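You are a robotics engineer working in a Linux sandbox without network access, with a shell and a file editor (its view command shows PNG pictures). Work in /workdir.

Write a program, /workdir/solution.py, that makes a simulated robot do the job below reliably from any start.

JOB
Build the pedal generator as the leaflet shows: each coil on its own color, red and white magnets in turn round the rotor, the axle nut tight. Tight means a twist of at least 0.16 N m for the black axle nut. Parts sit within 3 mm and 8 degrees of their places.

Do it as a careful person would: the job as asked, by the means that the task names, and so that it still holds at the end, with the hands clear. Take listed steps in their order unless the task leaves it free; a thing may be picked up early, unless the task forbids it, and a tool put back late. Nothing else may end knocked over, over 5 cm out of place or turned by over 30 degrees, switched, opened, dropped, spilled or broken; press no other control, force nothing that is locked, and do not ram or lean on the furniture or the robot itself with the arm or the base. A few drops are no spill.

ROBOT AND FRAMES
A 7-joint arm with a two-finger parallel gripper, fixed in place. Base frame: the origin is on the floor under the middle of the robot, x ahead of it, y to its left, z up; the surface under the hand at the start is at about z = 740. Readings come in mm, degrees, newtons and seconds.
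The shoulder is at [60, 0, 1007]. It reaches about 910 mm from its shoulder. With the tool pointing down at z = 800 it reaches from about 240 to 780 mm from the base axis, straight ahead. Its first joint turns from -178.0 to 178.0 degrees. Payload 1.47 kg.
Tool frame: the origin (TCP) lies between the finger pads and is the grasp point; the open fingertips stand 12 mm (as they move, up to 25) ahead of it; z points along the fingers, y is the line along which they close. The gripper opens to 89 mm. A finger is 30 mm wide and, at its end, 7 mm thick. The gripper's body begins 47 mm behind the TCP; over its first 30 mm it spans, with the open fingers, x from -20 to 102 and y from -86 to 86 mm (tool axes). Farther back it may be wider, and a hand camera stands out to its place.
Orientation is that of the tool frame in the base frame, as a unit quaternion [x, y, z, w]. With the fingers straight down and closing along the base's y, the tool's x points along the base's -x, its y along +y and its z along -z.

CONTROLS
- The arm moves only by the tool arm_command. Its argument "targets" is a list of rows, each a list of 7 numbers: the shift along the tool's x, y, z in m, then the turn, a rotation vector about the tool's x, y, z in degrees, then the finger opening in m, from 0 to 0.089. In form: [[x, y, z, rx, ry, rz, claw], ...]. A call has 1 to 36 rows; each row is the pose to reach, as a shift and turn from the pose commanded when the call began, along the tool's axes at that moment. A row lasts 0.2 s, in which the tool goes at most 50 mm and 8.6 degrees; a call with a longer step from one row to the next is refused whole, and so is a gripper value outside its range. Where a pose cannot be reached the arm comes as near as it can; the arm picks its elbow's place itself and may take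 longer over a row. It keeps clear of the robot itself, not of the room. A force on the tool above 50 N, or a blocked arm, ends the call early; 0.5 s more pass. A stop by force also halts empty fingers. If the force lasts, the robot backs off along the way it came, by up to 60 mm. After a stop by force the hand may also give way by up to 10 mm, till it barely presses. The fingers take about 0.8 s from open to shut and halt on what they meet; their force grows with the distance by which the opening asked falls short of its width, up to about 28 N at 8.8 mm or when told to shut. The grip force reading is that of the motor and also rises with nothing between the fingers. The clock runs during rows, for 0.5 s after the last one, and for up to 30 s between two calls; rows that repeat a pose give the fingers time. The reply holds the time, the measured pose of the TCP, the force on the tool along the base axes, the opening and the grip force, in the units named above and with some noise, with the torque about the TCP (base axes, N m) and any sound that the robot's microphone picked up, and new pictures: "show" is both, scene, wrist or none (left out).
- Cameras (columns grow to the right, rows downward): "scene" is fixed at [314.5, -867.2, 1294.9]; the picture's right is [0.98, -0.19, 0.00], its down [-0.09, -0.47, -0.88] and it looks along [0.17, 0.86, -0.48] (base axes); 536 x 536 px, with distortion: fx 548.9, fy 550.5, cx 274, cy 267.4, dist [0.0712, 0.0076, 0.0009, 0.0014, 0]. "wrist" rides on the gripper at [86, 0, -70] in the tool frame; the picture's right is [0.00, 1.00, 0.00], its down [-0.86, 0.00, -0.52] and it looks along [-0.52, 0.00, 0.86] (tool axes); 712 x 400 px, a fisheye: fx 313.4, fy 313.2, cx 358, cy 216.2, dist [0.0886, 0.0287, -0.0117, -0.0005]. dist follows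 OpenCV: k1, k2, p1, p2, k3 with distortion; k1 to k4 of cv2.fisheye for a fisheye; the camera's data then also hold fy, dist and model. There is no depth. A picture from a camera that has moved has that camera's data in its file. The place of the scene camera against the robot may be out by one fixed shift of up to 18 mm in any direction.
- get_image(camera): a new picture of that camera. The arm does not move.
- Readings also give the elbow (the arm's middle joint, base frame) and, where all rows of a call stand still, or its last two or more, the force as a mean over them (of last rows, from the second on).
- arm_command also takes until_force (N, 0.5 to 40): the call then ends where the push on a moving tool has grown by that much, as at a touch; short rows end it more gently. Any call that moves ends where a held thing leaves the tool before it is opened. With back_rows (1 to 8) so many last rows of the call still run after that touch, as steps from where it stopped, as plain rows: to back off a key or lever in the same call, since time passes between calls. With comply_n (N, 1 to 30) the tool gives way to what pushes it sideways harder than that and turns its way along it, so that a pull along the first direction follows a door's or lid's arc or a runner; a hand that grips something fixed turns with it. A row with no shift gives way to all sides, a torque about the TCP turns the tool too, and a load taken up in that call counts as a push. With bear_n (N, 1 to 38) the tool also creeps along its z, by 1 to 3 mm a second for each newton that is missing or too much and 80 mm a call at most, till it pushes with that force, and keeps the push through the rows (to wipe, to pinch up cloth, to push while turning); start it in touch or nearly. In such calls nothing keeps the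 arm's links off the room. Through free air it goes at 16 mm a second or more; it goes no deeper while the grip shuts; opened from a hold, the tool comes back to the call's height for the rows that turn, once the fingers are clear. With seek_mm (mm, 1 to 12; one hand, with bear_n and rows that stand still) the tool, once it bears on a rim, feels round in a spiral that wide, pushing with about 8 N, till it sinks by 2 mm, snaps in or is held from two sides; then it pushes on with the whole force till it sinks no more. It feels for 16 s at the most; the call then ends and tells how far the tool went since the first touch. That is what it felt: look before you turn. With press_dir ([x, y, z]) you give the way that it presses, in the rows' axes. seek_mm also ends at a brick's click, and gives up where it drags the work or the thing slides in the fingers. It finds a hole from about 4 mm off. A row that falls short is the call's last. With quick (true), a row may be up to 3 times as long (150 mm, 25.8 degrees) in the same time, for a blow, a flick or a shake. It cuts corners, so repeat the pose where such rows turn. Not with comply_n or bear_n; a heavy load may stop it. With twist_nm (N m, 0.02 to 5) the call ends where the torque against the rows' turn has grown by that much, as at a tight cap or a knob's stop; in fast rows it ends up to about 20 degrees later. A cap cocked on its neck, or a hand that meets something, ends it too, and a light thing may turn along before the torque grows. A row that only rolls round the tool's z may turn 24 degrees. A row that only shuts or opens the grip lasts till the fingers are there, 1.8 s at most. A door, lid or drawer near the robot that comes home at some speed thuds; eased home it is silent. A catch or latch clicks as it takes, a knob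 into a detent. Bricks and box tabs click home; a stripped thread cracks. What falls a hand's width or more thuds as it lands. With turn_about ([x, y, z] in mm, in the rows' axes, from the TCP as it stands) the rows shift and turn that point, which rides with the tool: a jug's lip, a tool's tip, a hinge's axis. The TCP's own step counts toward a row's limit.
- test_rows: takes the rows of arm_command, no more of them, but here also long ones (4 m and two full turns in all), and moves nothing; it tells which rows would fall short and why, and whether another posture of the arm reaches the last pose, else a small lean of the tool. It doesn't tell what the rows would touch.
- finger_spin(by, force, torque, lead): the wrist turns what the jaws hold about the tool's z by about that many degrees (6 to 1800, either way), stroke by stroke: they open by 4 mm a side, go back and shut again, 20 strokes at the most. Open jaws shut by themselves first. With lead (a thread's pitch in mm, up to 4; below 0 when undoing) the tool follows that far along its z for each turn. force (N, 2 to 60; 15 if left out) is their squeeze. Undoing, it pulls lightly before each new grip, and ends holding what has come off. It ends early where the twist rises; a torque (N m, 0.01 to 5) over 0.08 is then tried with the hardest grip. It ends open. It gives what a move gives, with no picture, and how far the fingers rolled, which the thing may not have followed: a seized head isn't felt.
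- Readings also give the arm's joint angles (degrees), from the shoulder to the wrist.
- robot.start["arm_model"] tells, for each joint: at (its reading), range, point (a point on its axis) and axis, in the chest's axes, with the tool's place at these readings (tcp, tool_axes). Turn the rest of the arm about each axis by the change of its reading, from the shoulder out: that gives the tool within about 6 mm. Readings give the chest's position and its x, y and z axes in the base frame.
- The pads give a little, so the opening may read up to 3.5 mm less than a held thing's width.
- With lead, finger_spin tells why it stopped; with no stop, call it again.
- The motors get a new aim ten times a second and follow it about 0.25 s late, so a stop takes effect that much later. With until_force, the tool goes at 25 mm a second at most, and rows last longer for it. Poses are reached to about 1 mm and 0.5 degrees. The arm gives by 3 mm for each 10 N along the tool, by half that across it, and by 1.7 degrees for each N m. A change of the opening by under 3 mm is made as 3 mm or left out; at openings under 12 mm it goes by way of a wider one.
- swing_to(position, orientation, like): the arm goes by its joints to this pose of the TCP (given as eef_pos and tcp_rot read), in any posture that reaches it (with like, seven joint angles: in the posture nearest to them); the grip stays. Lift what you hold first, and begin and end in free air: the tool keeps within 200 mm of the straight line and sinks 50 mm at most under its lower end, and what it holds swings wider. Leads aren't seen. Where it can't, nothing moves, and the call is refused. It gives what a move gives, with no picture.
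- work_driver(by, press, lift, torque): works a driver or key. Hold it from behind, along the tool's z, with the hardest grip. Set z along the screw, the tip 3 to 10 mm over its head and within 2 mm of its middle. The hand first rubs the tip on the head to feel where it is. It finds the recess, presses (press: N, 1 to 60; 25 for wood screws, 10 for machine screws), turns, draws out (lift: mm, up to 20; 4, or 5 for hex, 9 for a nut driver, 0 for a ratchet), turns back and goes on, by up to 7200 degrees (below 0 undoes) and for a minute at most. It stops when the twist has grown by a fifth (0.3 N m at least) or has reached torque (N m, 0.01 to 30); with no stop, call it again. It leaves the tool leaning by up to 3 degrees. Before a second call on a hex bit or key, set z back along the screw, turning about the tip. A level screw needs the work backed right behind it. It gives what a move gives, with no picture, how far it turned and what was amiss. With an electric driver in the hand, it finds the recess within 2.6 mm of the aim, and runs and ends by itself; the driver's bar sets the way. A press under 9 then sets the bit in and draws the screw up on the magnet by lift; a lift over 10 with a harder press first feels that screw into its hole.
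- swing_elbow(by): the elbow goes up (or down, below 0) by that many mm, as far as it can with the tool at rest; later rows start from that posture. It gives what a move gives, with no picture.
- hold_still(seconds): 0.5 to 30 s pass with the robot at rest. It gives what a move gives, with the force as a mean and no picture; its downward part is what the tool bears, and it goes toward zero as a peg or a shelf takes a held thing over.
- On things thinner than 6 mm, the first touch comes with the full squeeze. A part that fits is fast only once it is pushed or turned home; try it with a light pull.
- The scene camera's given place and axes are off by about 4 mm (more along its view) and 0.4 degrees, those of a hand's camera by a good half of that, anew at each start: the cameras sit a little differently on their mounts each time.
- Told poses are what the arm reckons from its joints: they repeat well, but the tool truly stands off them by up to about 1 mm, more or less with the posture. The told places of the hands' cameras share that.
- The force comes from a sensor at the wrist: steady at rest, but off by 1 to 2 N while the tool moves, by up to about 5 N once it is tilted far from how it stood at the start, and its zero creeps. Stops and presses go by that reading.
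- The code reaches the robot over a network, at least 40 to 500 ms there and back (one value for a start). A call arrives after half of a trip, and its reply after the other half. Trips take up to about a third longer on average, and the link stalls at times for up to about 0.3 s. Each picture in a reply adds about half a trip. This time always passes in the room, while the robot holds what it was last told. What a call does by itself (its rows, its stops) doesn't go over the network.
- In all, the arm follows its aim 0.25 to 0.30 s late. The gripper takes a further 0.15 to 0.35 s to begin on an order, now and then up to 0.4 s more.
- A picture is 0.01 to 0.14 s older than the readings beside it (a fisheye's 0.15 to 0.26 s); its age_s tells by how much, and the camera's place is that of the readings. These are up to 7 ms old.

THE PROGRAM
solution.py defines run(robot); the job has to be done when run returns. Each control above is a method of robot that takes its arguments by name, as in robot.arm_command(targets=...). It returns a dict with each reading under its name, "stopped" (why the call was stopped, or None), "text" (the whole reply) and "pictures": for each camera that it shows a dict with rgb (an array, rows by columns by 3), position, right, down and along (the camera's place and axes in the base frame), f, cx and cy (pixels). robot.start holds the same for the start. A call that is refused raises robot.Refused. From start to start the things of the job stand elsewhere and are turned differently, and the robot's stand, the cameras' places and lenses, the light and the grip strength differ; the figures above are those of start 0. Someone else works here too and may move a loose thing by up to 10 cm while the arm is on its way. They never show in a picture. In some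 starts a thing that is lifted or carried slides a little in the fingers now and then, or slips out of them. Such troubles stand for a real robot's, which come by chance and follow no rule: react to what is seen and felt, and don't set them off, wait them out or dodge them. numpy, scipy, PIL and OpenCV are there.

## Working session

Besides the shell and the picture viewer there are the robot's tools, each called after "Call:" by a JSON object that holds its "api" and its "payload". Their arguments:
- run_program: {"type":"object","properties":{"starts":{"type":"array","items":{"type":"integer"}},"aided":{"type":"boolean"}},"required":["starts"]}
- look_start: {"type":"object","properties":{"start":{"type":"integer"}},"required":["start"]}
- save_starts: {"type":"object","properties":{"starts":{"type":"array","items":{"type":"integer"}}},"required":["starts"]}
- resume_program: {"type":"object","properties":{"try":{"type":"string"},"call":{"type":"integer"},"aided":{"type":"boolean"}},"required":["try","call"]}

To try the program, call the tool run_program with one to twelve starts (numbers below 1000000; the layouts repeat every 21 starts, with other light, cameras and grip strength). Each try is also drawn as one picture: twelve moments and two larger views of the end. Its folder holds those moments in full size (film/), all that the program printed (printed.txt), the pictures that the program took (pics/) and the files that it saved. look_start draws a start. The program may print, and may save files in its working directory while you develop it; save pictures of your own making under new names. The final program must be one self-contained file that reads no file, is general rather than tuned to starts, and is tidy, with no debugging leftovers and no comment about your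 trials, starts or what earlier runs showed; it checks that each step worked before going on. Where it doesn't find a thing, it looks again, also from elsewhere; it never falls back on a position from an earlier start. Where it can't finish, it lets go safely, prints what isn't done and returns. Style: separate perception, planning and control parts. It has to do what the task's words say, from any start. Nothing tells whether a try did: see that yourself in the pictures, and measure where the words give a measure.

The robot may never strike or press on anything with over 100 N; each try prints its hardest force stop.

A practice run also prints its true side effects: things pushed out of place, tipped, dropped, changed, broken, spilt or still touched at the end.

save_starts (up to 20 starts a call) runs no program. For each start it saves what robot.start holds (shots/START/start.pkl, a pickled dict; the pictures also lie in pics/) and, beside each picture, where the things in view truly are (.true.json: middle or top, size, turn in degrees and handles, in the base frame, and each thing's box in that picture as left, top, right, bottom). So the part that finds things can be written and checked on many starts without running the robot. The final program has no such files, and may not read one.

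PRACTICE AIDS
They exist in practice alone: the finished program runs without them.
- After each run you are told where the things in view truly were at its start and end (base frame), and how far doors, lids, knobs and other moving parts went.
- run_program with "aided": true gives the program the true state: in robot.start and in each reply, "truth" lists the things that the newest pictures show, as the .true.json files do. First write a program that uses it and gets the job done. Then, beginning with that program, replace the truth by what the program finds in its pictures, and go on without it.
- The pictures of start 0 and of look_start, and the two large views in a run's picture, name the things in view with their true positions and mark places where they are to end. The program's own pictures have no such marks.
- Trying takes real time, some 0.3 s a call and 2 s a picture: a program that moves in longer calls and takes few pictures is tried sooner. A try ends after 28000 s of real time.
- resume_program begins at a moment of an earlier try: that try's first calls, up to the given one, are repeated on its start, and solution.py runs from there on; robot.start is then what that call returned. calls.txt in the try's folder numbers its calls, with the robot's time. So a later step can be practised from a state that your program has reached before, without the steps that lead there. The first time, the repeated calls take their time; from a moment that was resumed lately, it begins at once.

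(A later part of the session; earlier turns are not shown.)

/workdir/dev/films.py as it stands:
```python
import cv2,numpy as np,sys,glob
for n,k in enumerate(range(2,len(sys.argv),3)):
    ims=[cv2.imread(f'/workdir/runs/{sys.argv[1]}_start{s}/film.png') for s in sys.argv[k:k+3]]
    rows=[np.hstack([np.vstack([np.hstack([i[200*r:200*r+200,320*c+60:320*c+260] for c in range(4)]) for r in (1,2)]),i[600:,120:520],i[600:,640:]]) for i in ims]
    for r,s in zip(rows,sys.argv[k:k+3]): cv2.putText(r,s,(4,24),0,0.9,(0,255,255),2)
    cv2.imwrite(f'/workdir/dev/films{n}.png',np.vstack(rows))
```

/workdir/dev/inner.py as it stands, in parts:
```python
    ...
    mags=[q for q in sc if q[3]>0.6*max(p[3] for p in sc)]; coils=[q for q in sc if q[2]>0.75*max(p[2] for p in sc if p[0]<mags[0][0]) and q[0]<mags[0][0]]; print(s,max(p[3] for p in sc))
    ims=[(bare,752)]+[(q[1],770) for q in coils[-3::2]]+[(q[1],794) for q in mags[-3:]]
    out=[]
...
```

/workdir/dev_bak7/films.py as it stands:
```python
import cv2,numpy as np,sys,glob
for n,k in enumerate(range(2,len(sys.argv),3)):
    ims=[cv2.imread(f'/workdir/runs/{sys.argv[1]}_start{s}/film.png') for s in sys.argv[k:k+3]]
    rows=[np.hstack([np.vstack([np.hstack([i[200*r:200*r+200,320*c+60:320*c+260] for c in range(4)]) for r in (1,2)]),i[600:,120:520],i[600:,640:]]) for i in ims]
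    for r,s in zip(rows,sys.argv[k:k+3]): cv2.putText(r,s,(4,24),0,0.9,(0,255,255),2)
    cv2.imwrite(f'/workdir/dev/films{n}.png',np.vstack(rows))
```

View /workdir/dev/inner0.png

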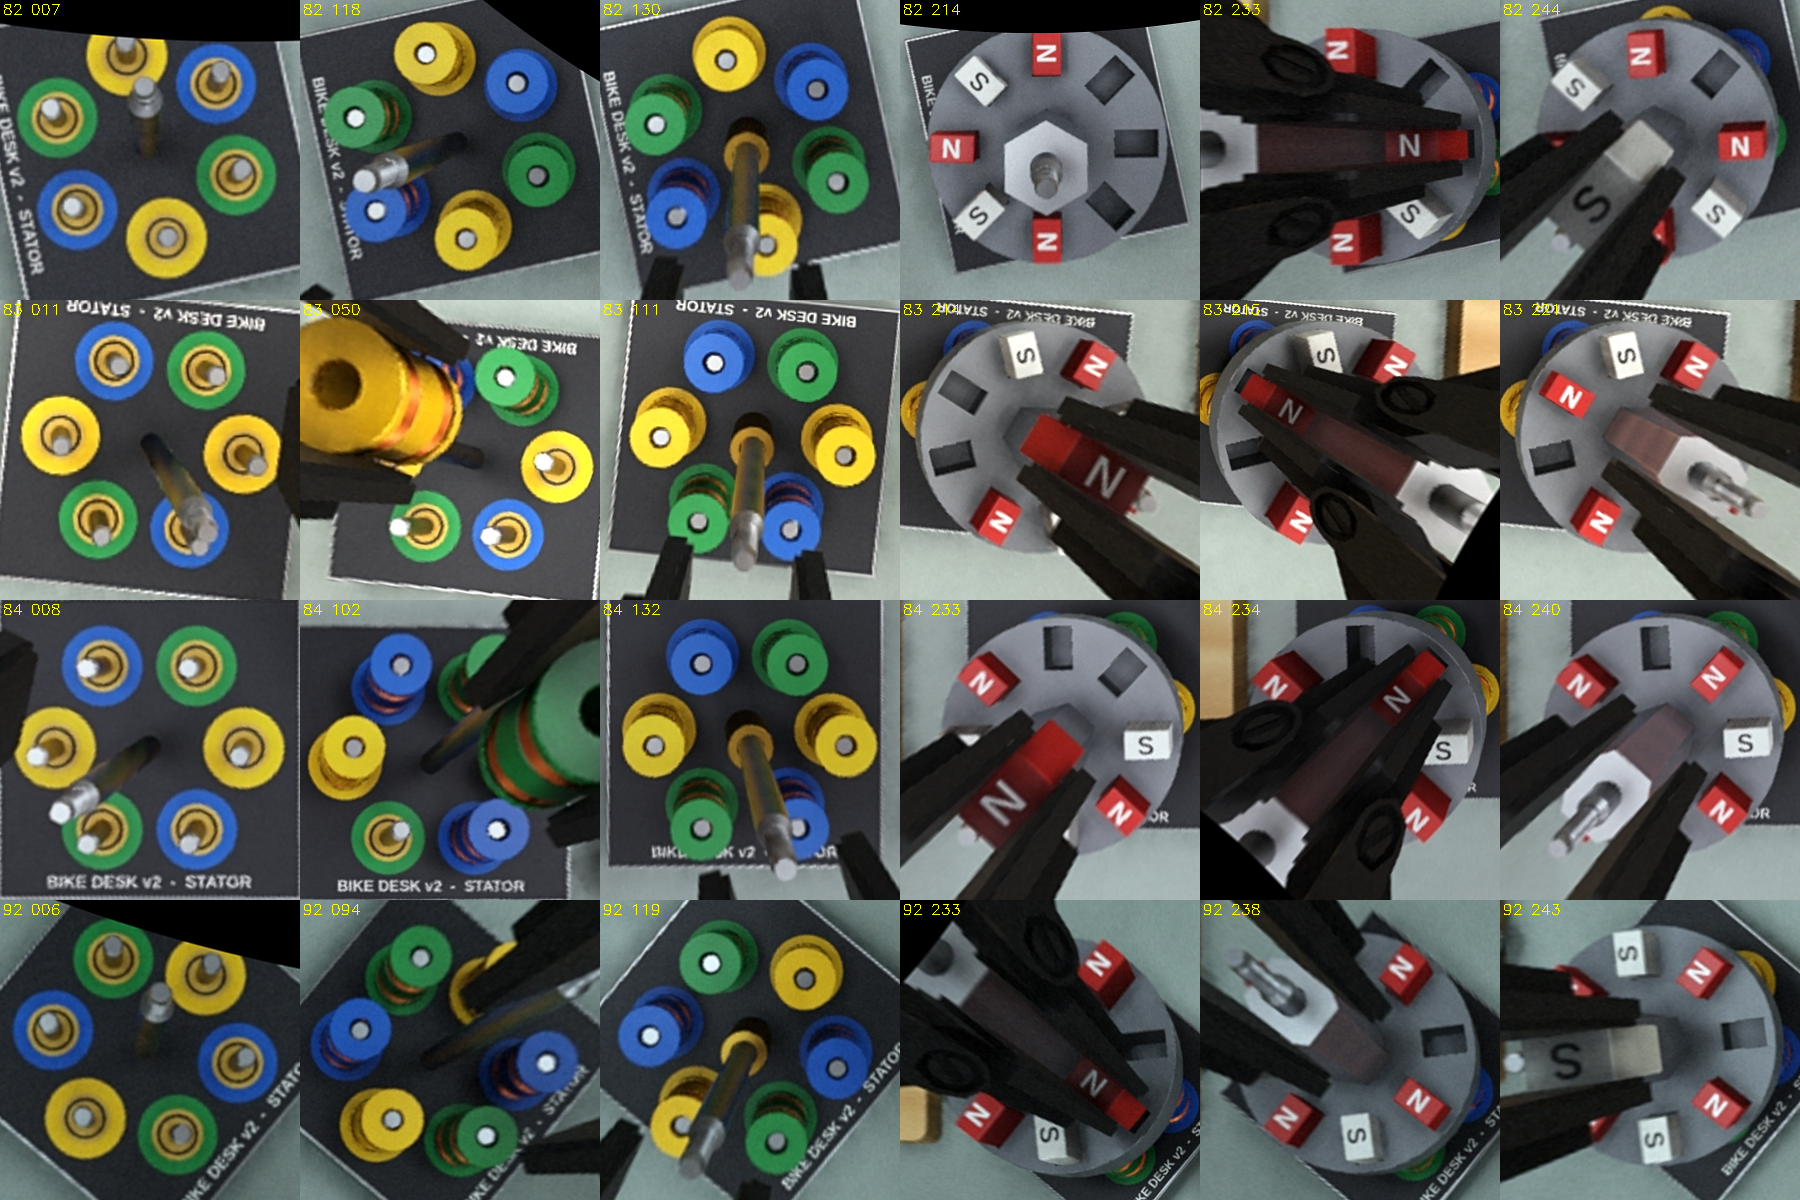

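View /workdir/dev/inner1.png

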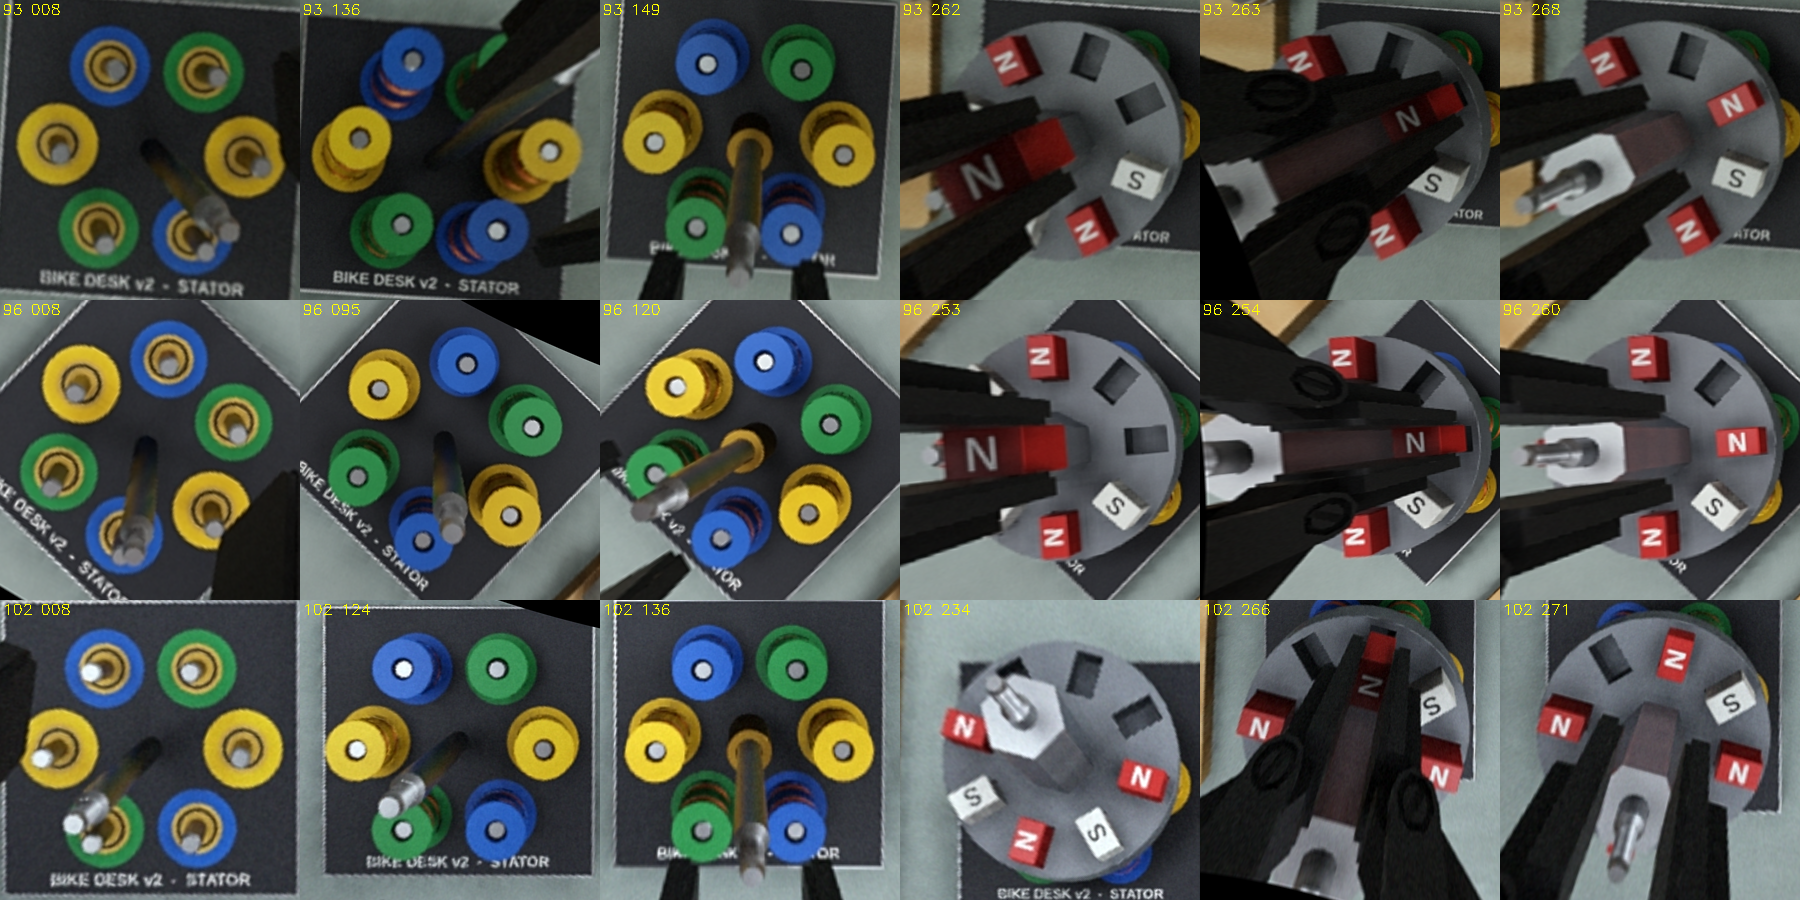

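Call:
{"api": "run_program", "payload": {"starts": [99,101,85,86,87,88,89]}}

```text
start 99: the program ran to its end; ended at 867 s after 335 calls; force stops 0; side effects: none; picture: runs/049_start99/film.png
truly, at the start (base frame, mm): stator plate middle [531.0, -64.0, 794.0], turned -88.0 degrees; yellow coil middle [644.0, 64.0, 758.0], turned -104.0 degrees; green coil middle [526.0, 74.0, 758.0], turned -149.0 degrees; blue coil middle [663.0, 126.0, 758.0], turned 93.0 degrees; yellow coil middle [445.0, 115.0, 750.0], turned 45.0 degrees; green coil middle [501.0, 185.0, 758.0], turned -90.0 degrees; blue coil middle [501.0, 260.0, 758.0], turned -90.0 degrees; brass axle sleeve middle [482.0, 35.0, 751.0], turned 3.0 degrees; magnet rotor middle [655.0, 237.0, 774.0], turned -78.0 degrees; north magnet middle [708.0, -171.0, 747.0], turned 29.0 degrees; south magnet middle [446.0, -192.0, 747.0], turned -109.0 degrees; north magnet middle [566.0, -252.0, 756.0], turned -105.0 degrees; south magnet middle [512.0, -195.0, 756.0], turned -117.0 degrees; north magnet middle [315.0, -366.0, 748.0], turned -133.0 degrees; south magnet middle [452.0, -257.0, 748.0], turned 140.0 degrees; north magnet middle [469.0, -320.0, 756.0], turned -106.0 degrees
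truly, at the end (base frame, mm): stator plate middle [531.0, -64.0, 794.0], turned -88.0 degrees; yellow coil middle [533.0, -111.0, 763.0], turned -55.0 degrees; green coil middle [572.0, -86.0, 763.0], turned -121.0 degrees; blue coil middle [492.0, -89.0, 763.0], turned 125.0 degrees; magnet rotor middle [531.0, -64.0, 800.0], turned -116.0 degrees; south magnet middle [546.0, -108.0, 786.0], turned 108.0 degrees; north magnet middle [510.0, -106.0, 786.0], turned -116.0 degrees; south magnet middle [488.0, -79.0, 786.0], turned 20.0 degrees; steel keeper disc middle [531.0, -64.0, 802.0], turned 124.0 degrees; teal drive pulley middle [530.0, -64.0, 817.0], turned -176.0 degrees; thrust bearing middle [531.0, -64.0, 830.0], turned 174.0 degrees; black axle nut middle [531.0, -64.0, 843.0], turned 142.0 degrees; coil kit board middle [595.0, 185.0, 744.0], turned -90.0 degrees; magnet kit board middle [595.0, -315.0, 744.0], turned -90.0 degrees; pedal generator leaflet middle [874.0, -70.0, 873.0], turned -91.0 degrees
Trying again: the fingers have not closed on the green coil as they should.
The generator is built, and its nut is tight.

start 101: the program ran to its end; ended at 774 s after 313 calls; force stops 0; side effects: none; picture: runs/049_start101/film.png
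truly, at the start (base frame, mm): stator plate middle [528.0, -115.0, 794.0], turned -97.0 degrees; yellow coil middle [555.0, 135.0, 758.0], turned -90.0 degrees; green coil middle [530.0, 50.0, 758.0], turned -79.0 degrees; blue coil middle [697.0, -2.0, 754.0], turned -33.0 degrees; yellow coil middle [478.0, 64.0, 758.0], turned 34.0 degrees; green coil middle [471.0, 135.0, 758.0], turned -92.0 degrees; blue coil middle [501.0, 210.0, 758.0], turned -90.0 degrees; brass axle sleeve middle [710.0, 85.0, 759.0], turned 156.0 degrees; magnet rotor middle [655.0, 187.0, 774.0], turned -78.0 degrees; north magnet middle [620.0, -389.0, 756.0], turned -140.0 degrees; south magnet middle [566.0, -335.0, 756.0], turned -59.0 degrees; north magnet middle [621.0, -426.0, 756.0], turned 97.0 degrees; south magnet middle [582.0, -228.0, 752.0], turned 111.0 degrees; north magnet middle [315.0, -322.0, 748.0], turned -62.0 degrees; south magnet middle [501.0, -281.0, 756.0], turned -90.0 degrees; north magnet middle [469.0, -459.0, 756.0], turned 74.0 degrees
truly, at the end (base frame, mm): stator plate middle [528.0, -115.0, 794.0], turned -97.0 degrees; blue coil middle [486.0, -134.0, 763.0], turned -72.0 degrees; yellow coil middle [523.0, -161.0, 763.0], turned -30.0 degrees; magnet rotor middle [528.0, -115.0, 800.0], turned -107.0 degrees; north magnet middle [515.0, -159.0, 786.0], turned -107.0 degrees; south magnet middle [488.0, -137.0, 786.0], turned 29.0 degrees; steel keeper disc middle [529.0, -115.0, 802.0], turned -167.0 degrees; teal drive pulley middle [528.0, -116.0, 817.0], turned -107.0 degrees; thrust bearing middle [528.0, -115.0, 830.0], turned 47.0 degrees; black axle nut middle [528.0, -115.0, 843.0], turned 32.0 degrees; coil kit board middle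 [595.0, 135.0, 744.0], turned -90.0 degrees; magnet kit board middle [595.0, -365.0, 744.0], turned -90.0 degrees; pedal generator leaflet middle [860.0, -102.0, 873.0], turned -92.0 degrees
Trying again: the green coil has slipped out of the fingers.
Trying again: the white magnet has slipped out of the fingers.
Trying again: the white magnet has slipped out of the fingers.
The generator is built, and its nut is tight.

start 85: the program ran to its end; ended at 738 s after 298 calls; force stops 0; side effects: none; picture: runs/049_start85/film.png
truly, at the start (base frame, mm): stator plate middle [410.0, -415.0, 794.0], turned -139.0 degrees; yellow coil middle [462.0, -281.0, 758.0], turned -162.0 degrees; green coil middle [647.0, -208.0, 758.0], turned -135.0 degrees; blue coil middle [624.0, -471.0, 756.0], turned -119.0 degrees; yellow coil middle [442.0, -199.0, 750.0], turned -160.0 degrees; green coil middle [489.0, -173.0, 750.0], turned -52.0 degrees; blue coil middle [686.0, -96.0, 750.0], turned -88.0 degrees; brass axle sleeve middle [530.0, -372.0, 759.0], turned -21.0 degrees; magnet rotor middle [699.0, -343.0, 774.0], turned 138.0 degrees; north magnet middle [371.0, -546.0, 748.0], turned -63.0 degrees; south magnet middle [267.0, -466.0, 756.0], turned -104.0 degrees; north magnet middle [261.0, -583.0, 756.0], turned -162.0 degrees; south magnet middle [219.0, -633.0, 756.0], turned -45.0 degrees; north magnet middle [93.0, -536.0, 748.0], turned 122.0 degrees; south magnet middle [262.0, -517.0, 756.0], turned -135.0 degrees; north magnet middle [149.0, -621.0, 756.0], turned 48.0 degrees
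truly, at the end (base frame, mm): stator plate middle [410.0, -415.0, 794.0], turned -139.0 degrees; green coil middle [419.0, -460.0, 763.0], turned -175.0 degrees; blue coil middle [367.0, -401.0, 763.0], turned -83.0 degrees; yellow coil middle [375.0, -446.0, 763.0], turned 158.0 degrees; magnet rotor middle [410.0, -415.0, 800.0], turned 134.0 degrees; south magnet middle [364.0, -414.0, 786.0], turned 178.0 degrees; north magnet middle [376.0, -446.0, 786.0], turned -136.0 degrees; steel keeper disc middle [410.0, -415.0, 802.0], turned -166.0 degrees; teal drive pulley middle [410.0, -415.0, 817.0], turned -46.0 degrees; thrust bearing middle [410.0, -415.0, 830.0], turned 163.0 degrees; black axle nut middle [410.0, -415.0, 843.0], turned 177.0 degrees; coil kit board middle [622.0, -290.0, 744.0], turned -135.0 degrees; magnet kit board middle [269.0, -643.0, 744.0], turned -135.0 degrees; pedal generator leaflet middle [659.0, -642.0, 873.0], turned -135.0 degrees
Trying again: the stator isn't where it was.
The generator is built, and its nut is tight.

start 86: the program ran to its end; ended at 718 s after 279 calls; force stops 0; side effects: none; picture: runs/049_start86/film.png
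truly, at the start (base frame, mm): stator plate middle [382.0, -392.0, 794.0], turned 53.0 degrees; yellow coil middle [615.0, -239.0, 758.0], turned 152.0 degrees; green coil middle [654.0, -457.0, 755.0], turned -32.0 degrees; blue coil middle [637.0, -189.0, 758.0], turned 61.0 degrees; yellow coil middle [542.0, -244.0, 758.0], turned 32.0 degrees; green coil middle [388.0, -155.0, 750.0], turned -111.0 degrees; blue coil middle [672.0, -124.0, 750.0], turned -158.0 degrees; brass axle sleeve middle [504.0, -342.0, 759.0], turned 129.0 degrees; magnet rotor middle [726.0, -312.0, 774.0], turned 123.0 degrees; north magnet middle [310.0, -542.0, 756.0], turned 172.0 degrees; south magnet middle [263.0, -449.0, 748.0], turned -124.0 degrees; north magnet middle [306.0, -612.0, 756.0], turned 130.0 degrees; south magnet middle [219.0, -633.0, 756.0], turned -45.0 degrees; north magnet middle [114.0, -462.0, 748.0], turned -159.0 degrees; south magnet middle [171.0, -429.0, 748.0], turned -160.0 degrees; north magnet middle [199.0, -589.0, 756.0], turned -156.0 degrees
truly, at the end (base frame, mm): stator plate middle [382.0, -392.0, 794.0], turned 53.0 degrees; magnet rotor middle [382.0, -392.0, 800.0], turned 95.0 degrees; steel keeper disc middle [382.0, -392.0, 802.0], turned -145.0 degrees; teal drive pulley middle [382.0, -393.0, 817.0], turned -25.0 degrees; thrust bearing middle [382.0, -392.0, 830.0], turned 138.0 degrees; black axle nut middle [382.0, -392.0, 843.0], turned 110.0 degrees; coil kit board middle [622.0, -290.0, 744.0], turned -135.0 degrees; magnet kit board middle [269.0, -643.0, 744.0], turned -135.0 degrees; pedal generator leaflet middle [636.0, -664.0, 873.0], turned -134.0 degrees
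The generator is built, and its nut is tight.

start 87: the program ran to its end; ended at 769 s after 280 calls; force stops 0; side effects: none; picture: runs/049_start87/film.png
truly, at the start (base frame, mm): stator plate middle [524.0, -1.0, 794.0], turned 99.0 degrees; yellow coil middle [637.0, 155.0, 758.0], turned 109.0 degrees; green coil middle [539.0, 368.0, 755.0], turned -85.0 degrees; blue coil middle [555.0, 160.0, 758.0], turned -90.0 degrees; yellow coil middle [503.0, 233.0, 758.0], turned 82.0 degrees; green coil middle [397.0, 167.0, 750.0], turned 128.0 degrees; blue coil middle [501.0, 310.0, 758.0], turned -90.0 degrees; brass axle sleeve middle [690.0, 160.0, 759.0], turned -90.0 degrees; magnet rotor middle [706.0, 292.0, 774.0], turned 178.0 degrees; north magnet middle [681.0, -145.0, 756.0], turned 129.0 degrees; south magnet middle [553.0, -237.0, 756.0], turned -90.0 degrees; north magnet middle [553.0, -349.0, 756.0], turned -90.0 degrees; south magnet middle [471.0, -122.0, 747.0], turned -2.0 degrees; north magnet middle [299.0, -258.0, 748.0], turned -138.0 degrees; south magnet middle [397.0, -213.0, 748.0], turned 178.0 degrees; north magnet middle [400.0, -270.0, 748.0], turned 175.0 degrees
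truly, at the end (base frame, mm): stator plate middle [524.0, -1.0, 794.0], turned 99.0 degrees; blue coil middle [488.0, -30.0, 763.0], turned -166.0 degrees; yellow coil middle [531.0, -46.0, 763.0], turned 10.0 degrees; magnet rotor middle [524.0, -1.0, 800.0], turned 161.0 degrees; north magnet middle [508.0, -45.0, 786.0], turned 71.0 degrees; south magnet middle [483.0, -21.0, 786.0], turned 26.0 degrees; south magnet middle [544.0, -43.0, 786.0], turned -65.0 degrees; steel keeper disc middle [524.0, -1.0, 802.0], turned 101.0 degrees; teal drive pulley middle [524.0, -1.0, 817.0], turned -139.0 degrees; thrust bearing middle [524.0, -1.0, 830.0], turned -38.0 degrees; black axle nut middle [524.0, -1.0, 843.0], turned 103.0 degrees; coil kit board middle [595.0, 235.0, 744.0], turned -90.0 degrees; magnet kit board middle [595.0, -265.0, 744.0], turned -90.0 degrees; pedal generator leaflet middle [869.0, -33.0, 873.0], turned -89.0 degrees
The generator is built, and its nut is tight.

start 88: the program ran to its end; ended at 783 s after 316 calls; force stops 0; side effects: none; picture: runs/049_start88/film.png
truly, at the start (base frame, mm): stator plate middle [618.0, -173.0, 794.0], turned -88.0 degrees; yellow coil middle [566.0, -48.0, 755.0], turned 119.0 degrees; green coil middle [600.0, 73.0, 758.0], turned 173.0 degrees; blue coil middle [756.0, 30.0, 758.0], turned 87.0 degrees; yellow coil middle [448.0, 5.0, 750.0], turned -85.0 degrees; green coil middle [551.0, 85.0, 758.0], turned -90.0 degrees; blue coil middle [548.0, 205.0, 758.0], turned -74.0 degrees; brass axle sleeve middle [764.0, -31.0, 759.0], turned 140.0 degrees; magnet rotor middle [764.0, 135.0, 774.0], turned -7.0 degrees; north magnet middle [652.0, -297.0, 756.0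], turned 83.0 degrees; south magnet middle [544.0, -281.0, 751.0], turned -112.0 degrees; north magnet middle [616.0, -542.0, 756.0], turned 143.0 degrees; south magnet middle [649.0, -384.0, 756.0], turned 168.0 degrees; north magnet middle [465.0, -427.0, 748.0], turned -129.0 degrees; south magnet middle [558.0, -338.0, 756.0], turned -87.0 degrees; north magnet middle [396.0, -471.0, 748.0], turned -164.0 degrees
truly, at the end (base frame, mm): stator plate middle [618.0, -173.0, 794.0], turned -88.0 degrees; green coil middle [578.0, -151.0, 763.0], turned 154.0 degrees; yellow coil middle [616.0, -126.0, 763.0], turned -86.0 degrees; blue coil middle [580.0, -197.0, 763.0], turned 157.0 degrees; magnet rotor middle [618.0, -172.0, 800.0], turned -52.0 degrees; north magnet middle [591.0, -136.0, 786.0], turned 128.0 degrees; south magnet middle [573.0, -166.0, 786.0], turned 173.0 degrees; steel keeper disc middle [619.0, -172.0, 802.0], turned 8.0 degrees; teal drive pulley middle [619.0, -172.0, 817.0], turned 68.0 degrees; thrust bearing middle [618.0, -172.0, 830.0], turned -7.0 degrees; black axle nut middle [618.0, -173.0, 843.0], turned -35.0 degrees; pedal generator leaflet middle [915.0, -165.0, 873.0], turned -90.0 degrees; magnet kit board middle [656.0, -417.0, 744.0], turned -87.0 degrees; coil kit board middle [645.0, 85.0, 744.0], turned -90.0 degrees
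Trying again: the nut doesn't come tight.
The generator is built, and its nut is tight.

start 89: the program ran to its end; ended at 814 s after 316 calls; force stops 0; side effects: none; picture: runs/049_start89/film.png
truly, at the start (base frame, mm): stator plate middle [502.0, -115.0, 794.0], turned -83.0 degrees; yellow coil middle [555.0, 135.0, 758.0], turned -90.0 degrees; green coil middle [723.0, 2.0, 755.0], turned -64.0 degrees; blue coil middle [469.0, 0.0, 755.0], turned 161.0 degrees; yellow coil middle [356.0, 62.0, 750.0], turned 85.0 degrees; green coil middle [475.0, 89.0, 758.0], turned -161.0 degrees; blue coil middle [501.0, 253.0, 758.0], turned 58.0 degrees; brass axle sleeve middle [619.0, 11.0, 759.0], turned 97.0 degrees; magnet rotor middle [655.0, 187.0, 774.0], turned -78.0 degrees; north magnet middle [712.0, -230.0, 748.0], turned -170.0 degrees; south magnet middle [569.0, -278.0, 756.0], turned -47.0 degrees; north magnet middle [553.0, -449.0, 756.0], turned -90.0 degrees; south magnet middle [485.0, -226.0, 748.0], turned -39.0 degrees; north magnet middle [471.0, -448.0, 756.0], turned 170.0 degrees; south magnet middle [424.0, -296.0, 748.0], turned 165.0 degrees; north magnet middle [422.0, -377.0, 748.0], turned 130.0 degrees
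truly, at the end (base frame, mm): stator plate middle [502.0, -115.0, 794.0], turned -83.0 degrees; yellow coil middle [508.0, -161.0, 763.0], turned -151.0 degrees; blue coil middle [465.0, -143.0, 763.0], turned 138.0 degrees; magnet rotor middle [502.0, -115.0, 800.0], turned -103.0 degrees; south magnet middle [463.0, -139.0, 786.0], turned -148.0 degrees; steel keeper disc middle [502.0, -116.0, 802.0], turned 18.0 degrees; teal drive pulley middle [502.0, -116.0, 817.0], turned -43.0 degrees; thrust bearing middle [502.0, -115.0, 830.0], turned -46.0 degrees; black axle nut middle [502.0, -115.0, 843.0], turned -5.0 degrees; coil kit board middle [595.0, 135.0, 744.0], turned -90.0 degrees; magnet kit board middle [595.0, -365.0, 744.0], turned -90.0 degrees; pedal generator leaflet middle [866.0, -83.0, 873.0], turned -90.0 degrees
Trying again: the fingers have not closed on the white magnet as they should.
Trying again: the white magnet doesn't go into its place.
The generator is built, and its nut is tight.
```

```bash
cd /workdir/dev; python3 films.py 049 99 101 85 86 87 88 89; python3 - <<'E'
s=open('inner.py').read()
s=s.replace("ims=[(bare,752)]+[(q[1],770) for q in coils[-3::2]]+[(q[1],794) for q in mags[-3:]]","j=[q[0] for q in sc].index(mags[-1][0]); ims=[(bare,752),(coils[-1][1],770)]+[(q[1],794) for q in (sc[j:j+1]+sc[j+1:j+6][-4:])[:4]]")
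open('inner.py','w').write(s)
E
python3 inner.py 049 99,531,-64 101,528,-115 85,410,-415 86,382,-392 87,524,-1 88,618,-173 89,502,-115
```

```text
99 0.4512
101 0.6336
85 0.6456
86 0.2888
87 0.2568
88 0.2992
89 0.3736
```

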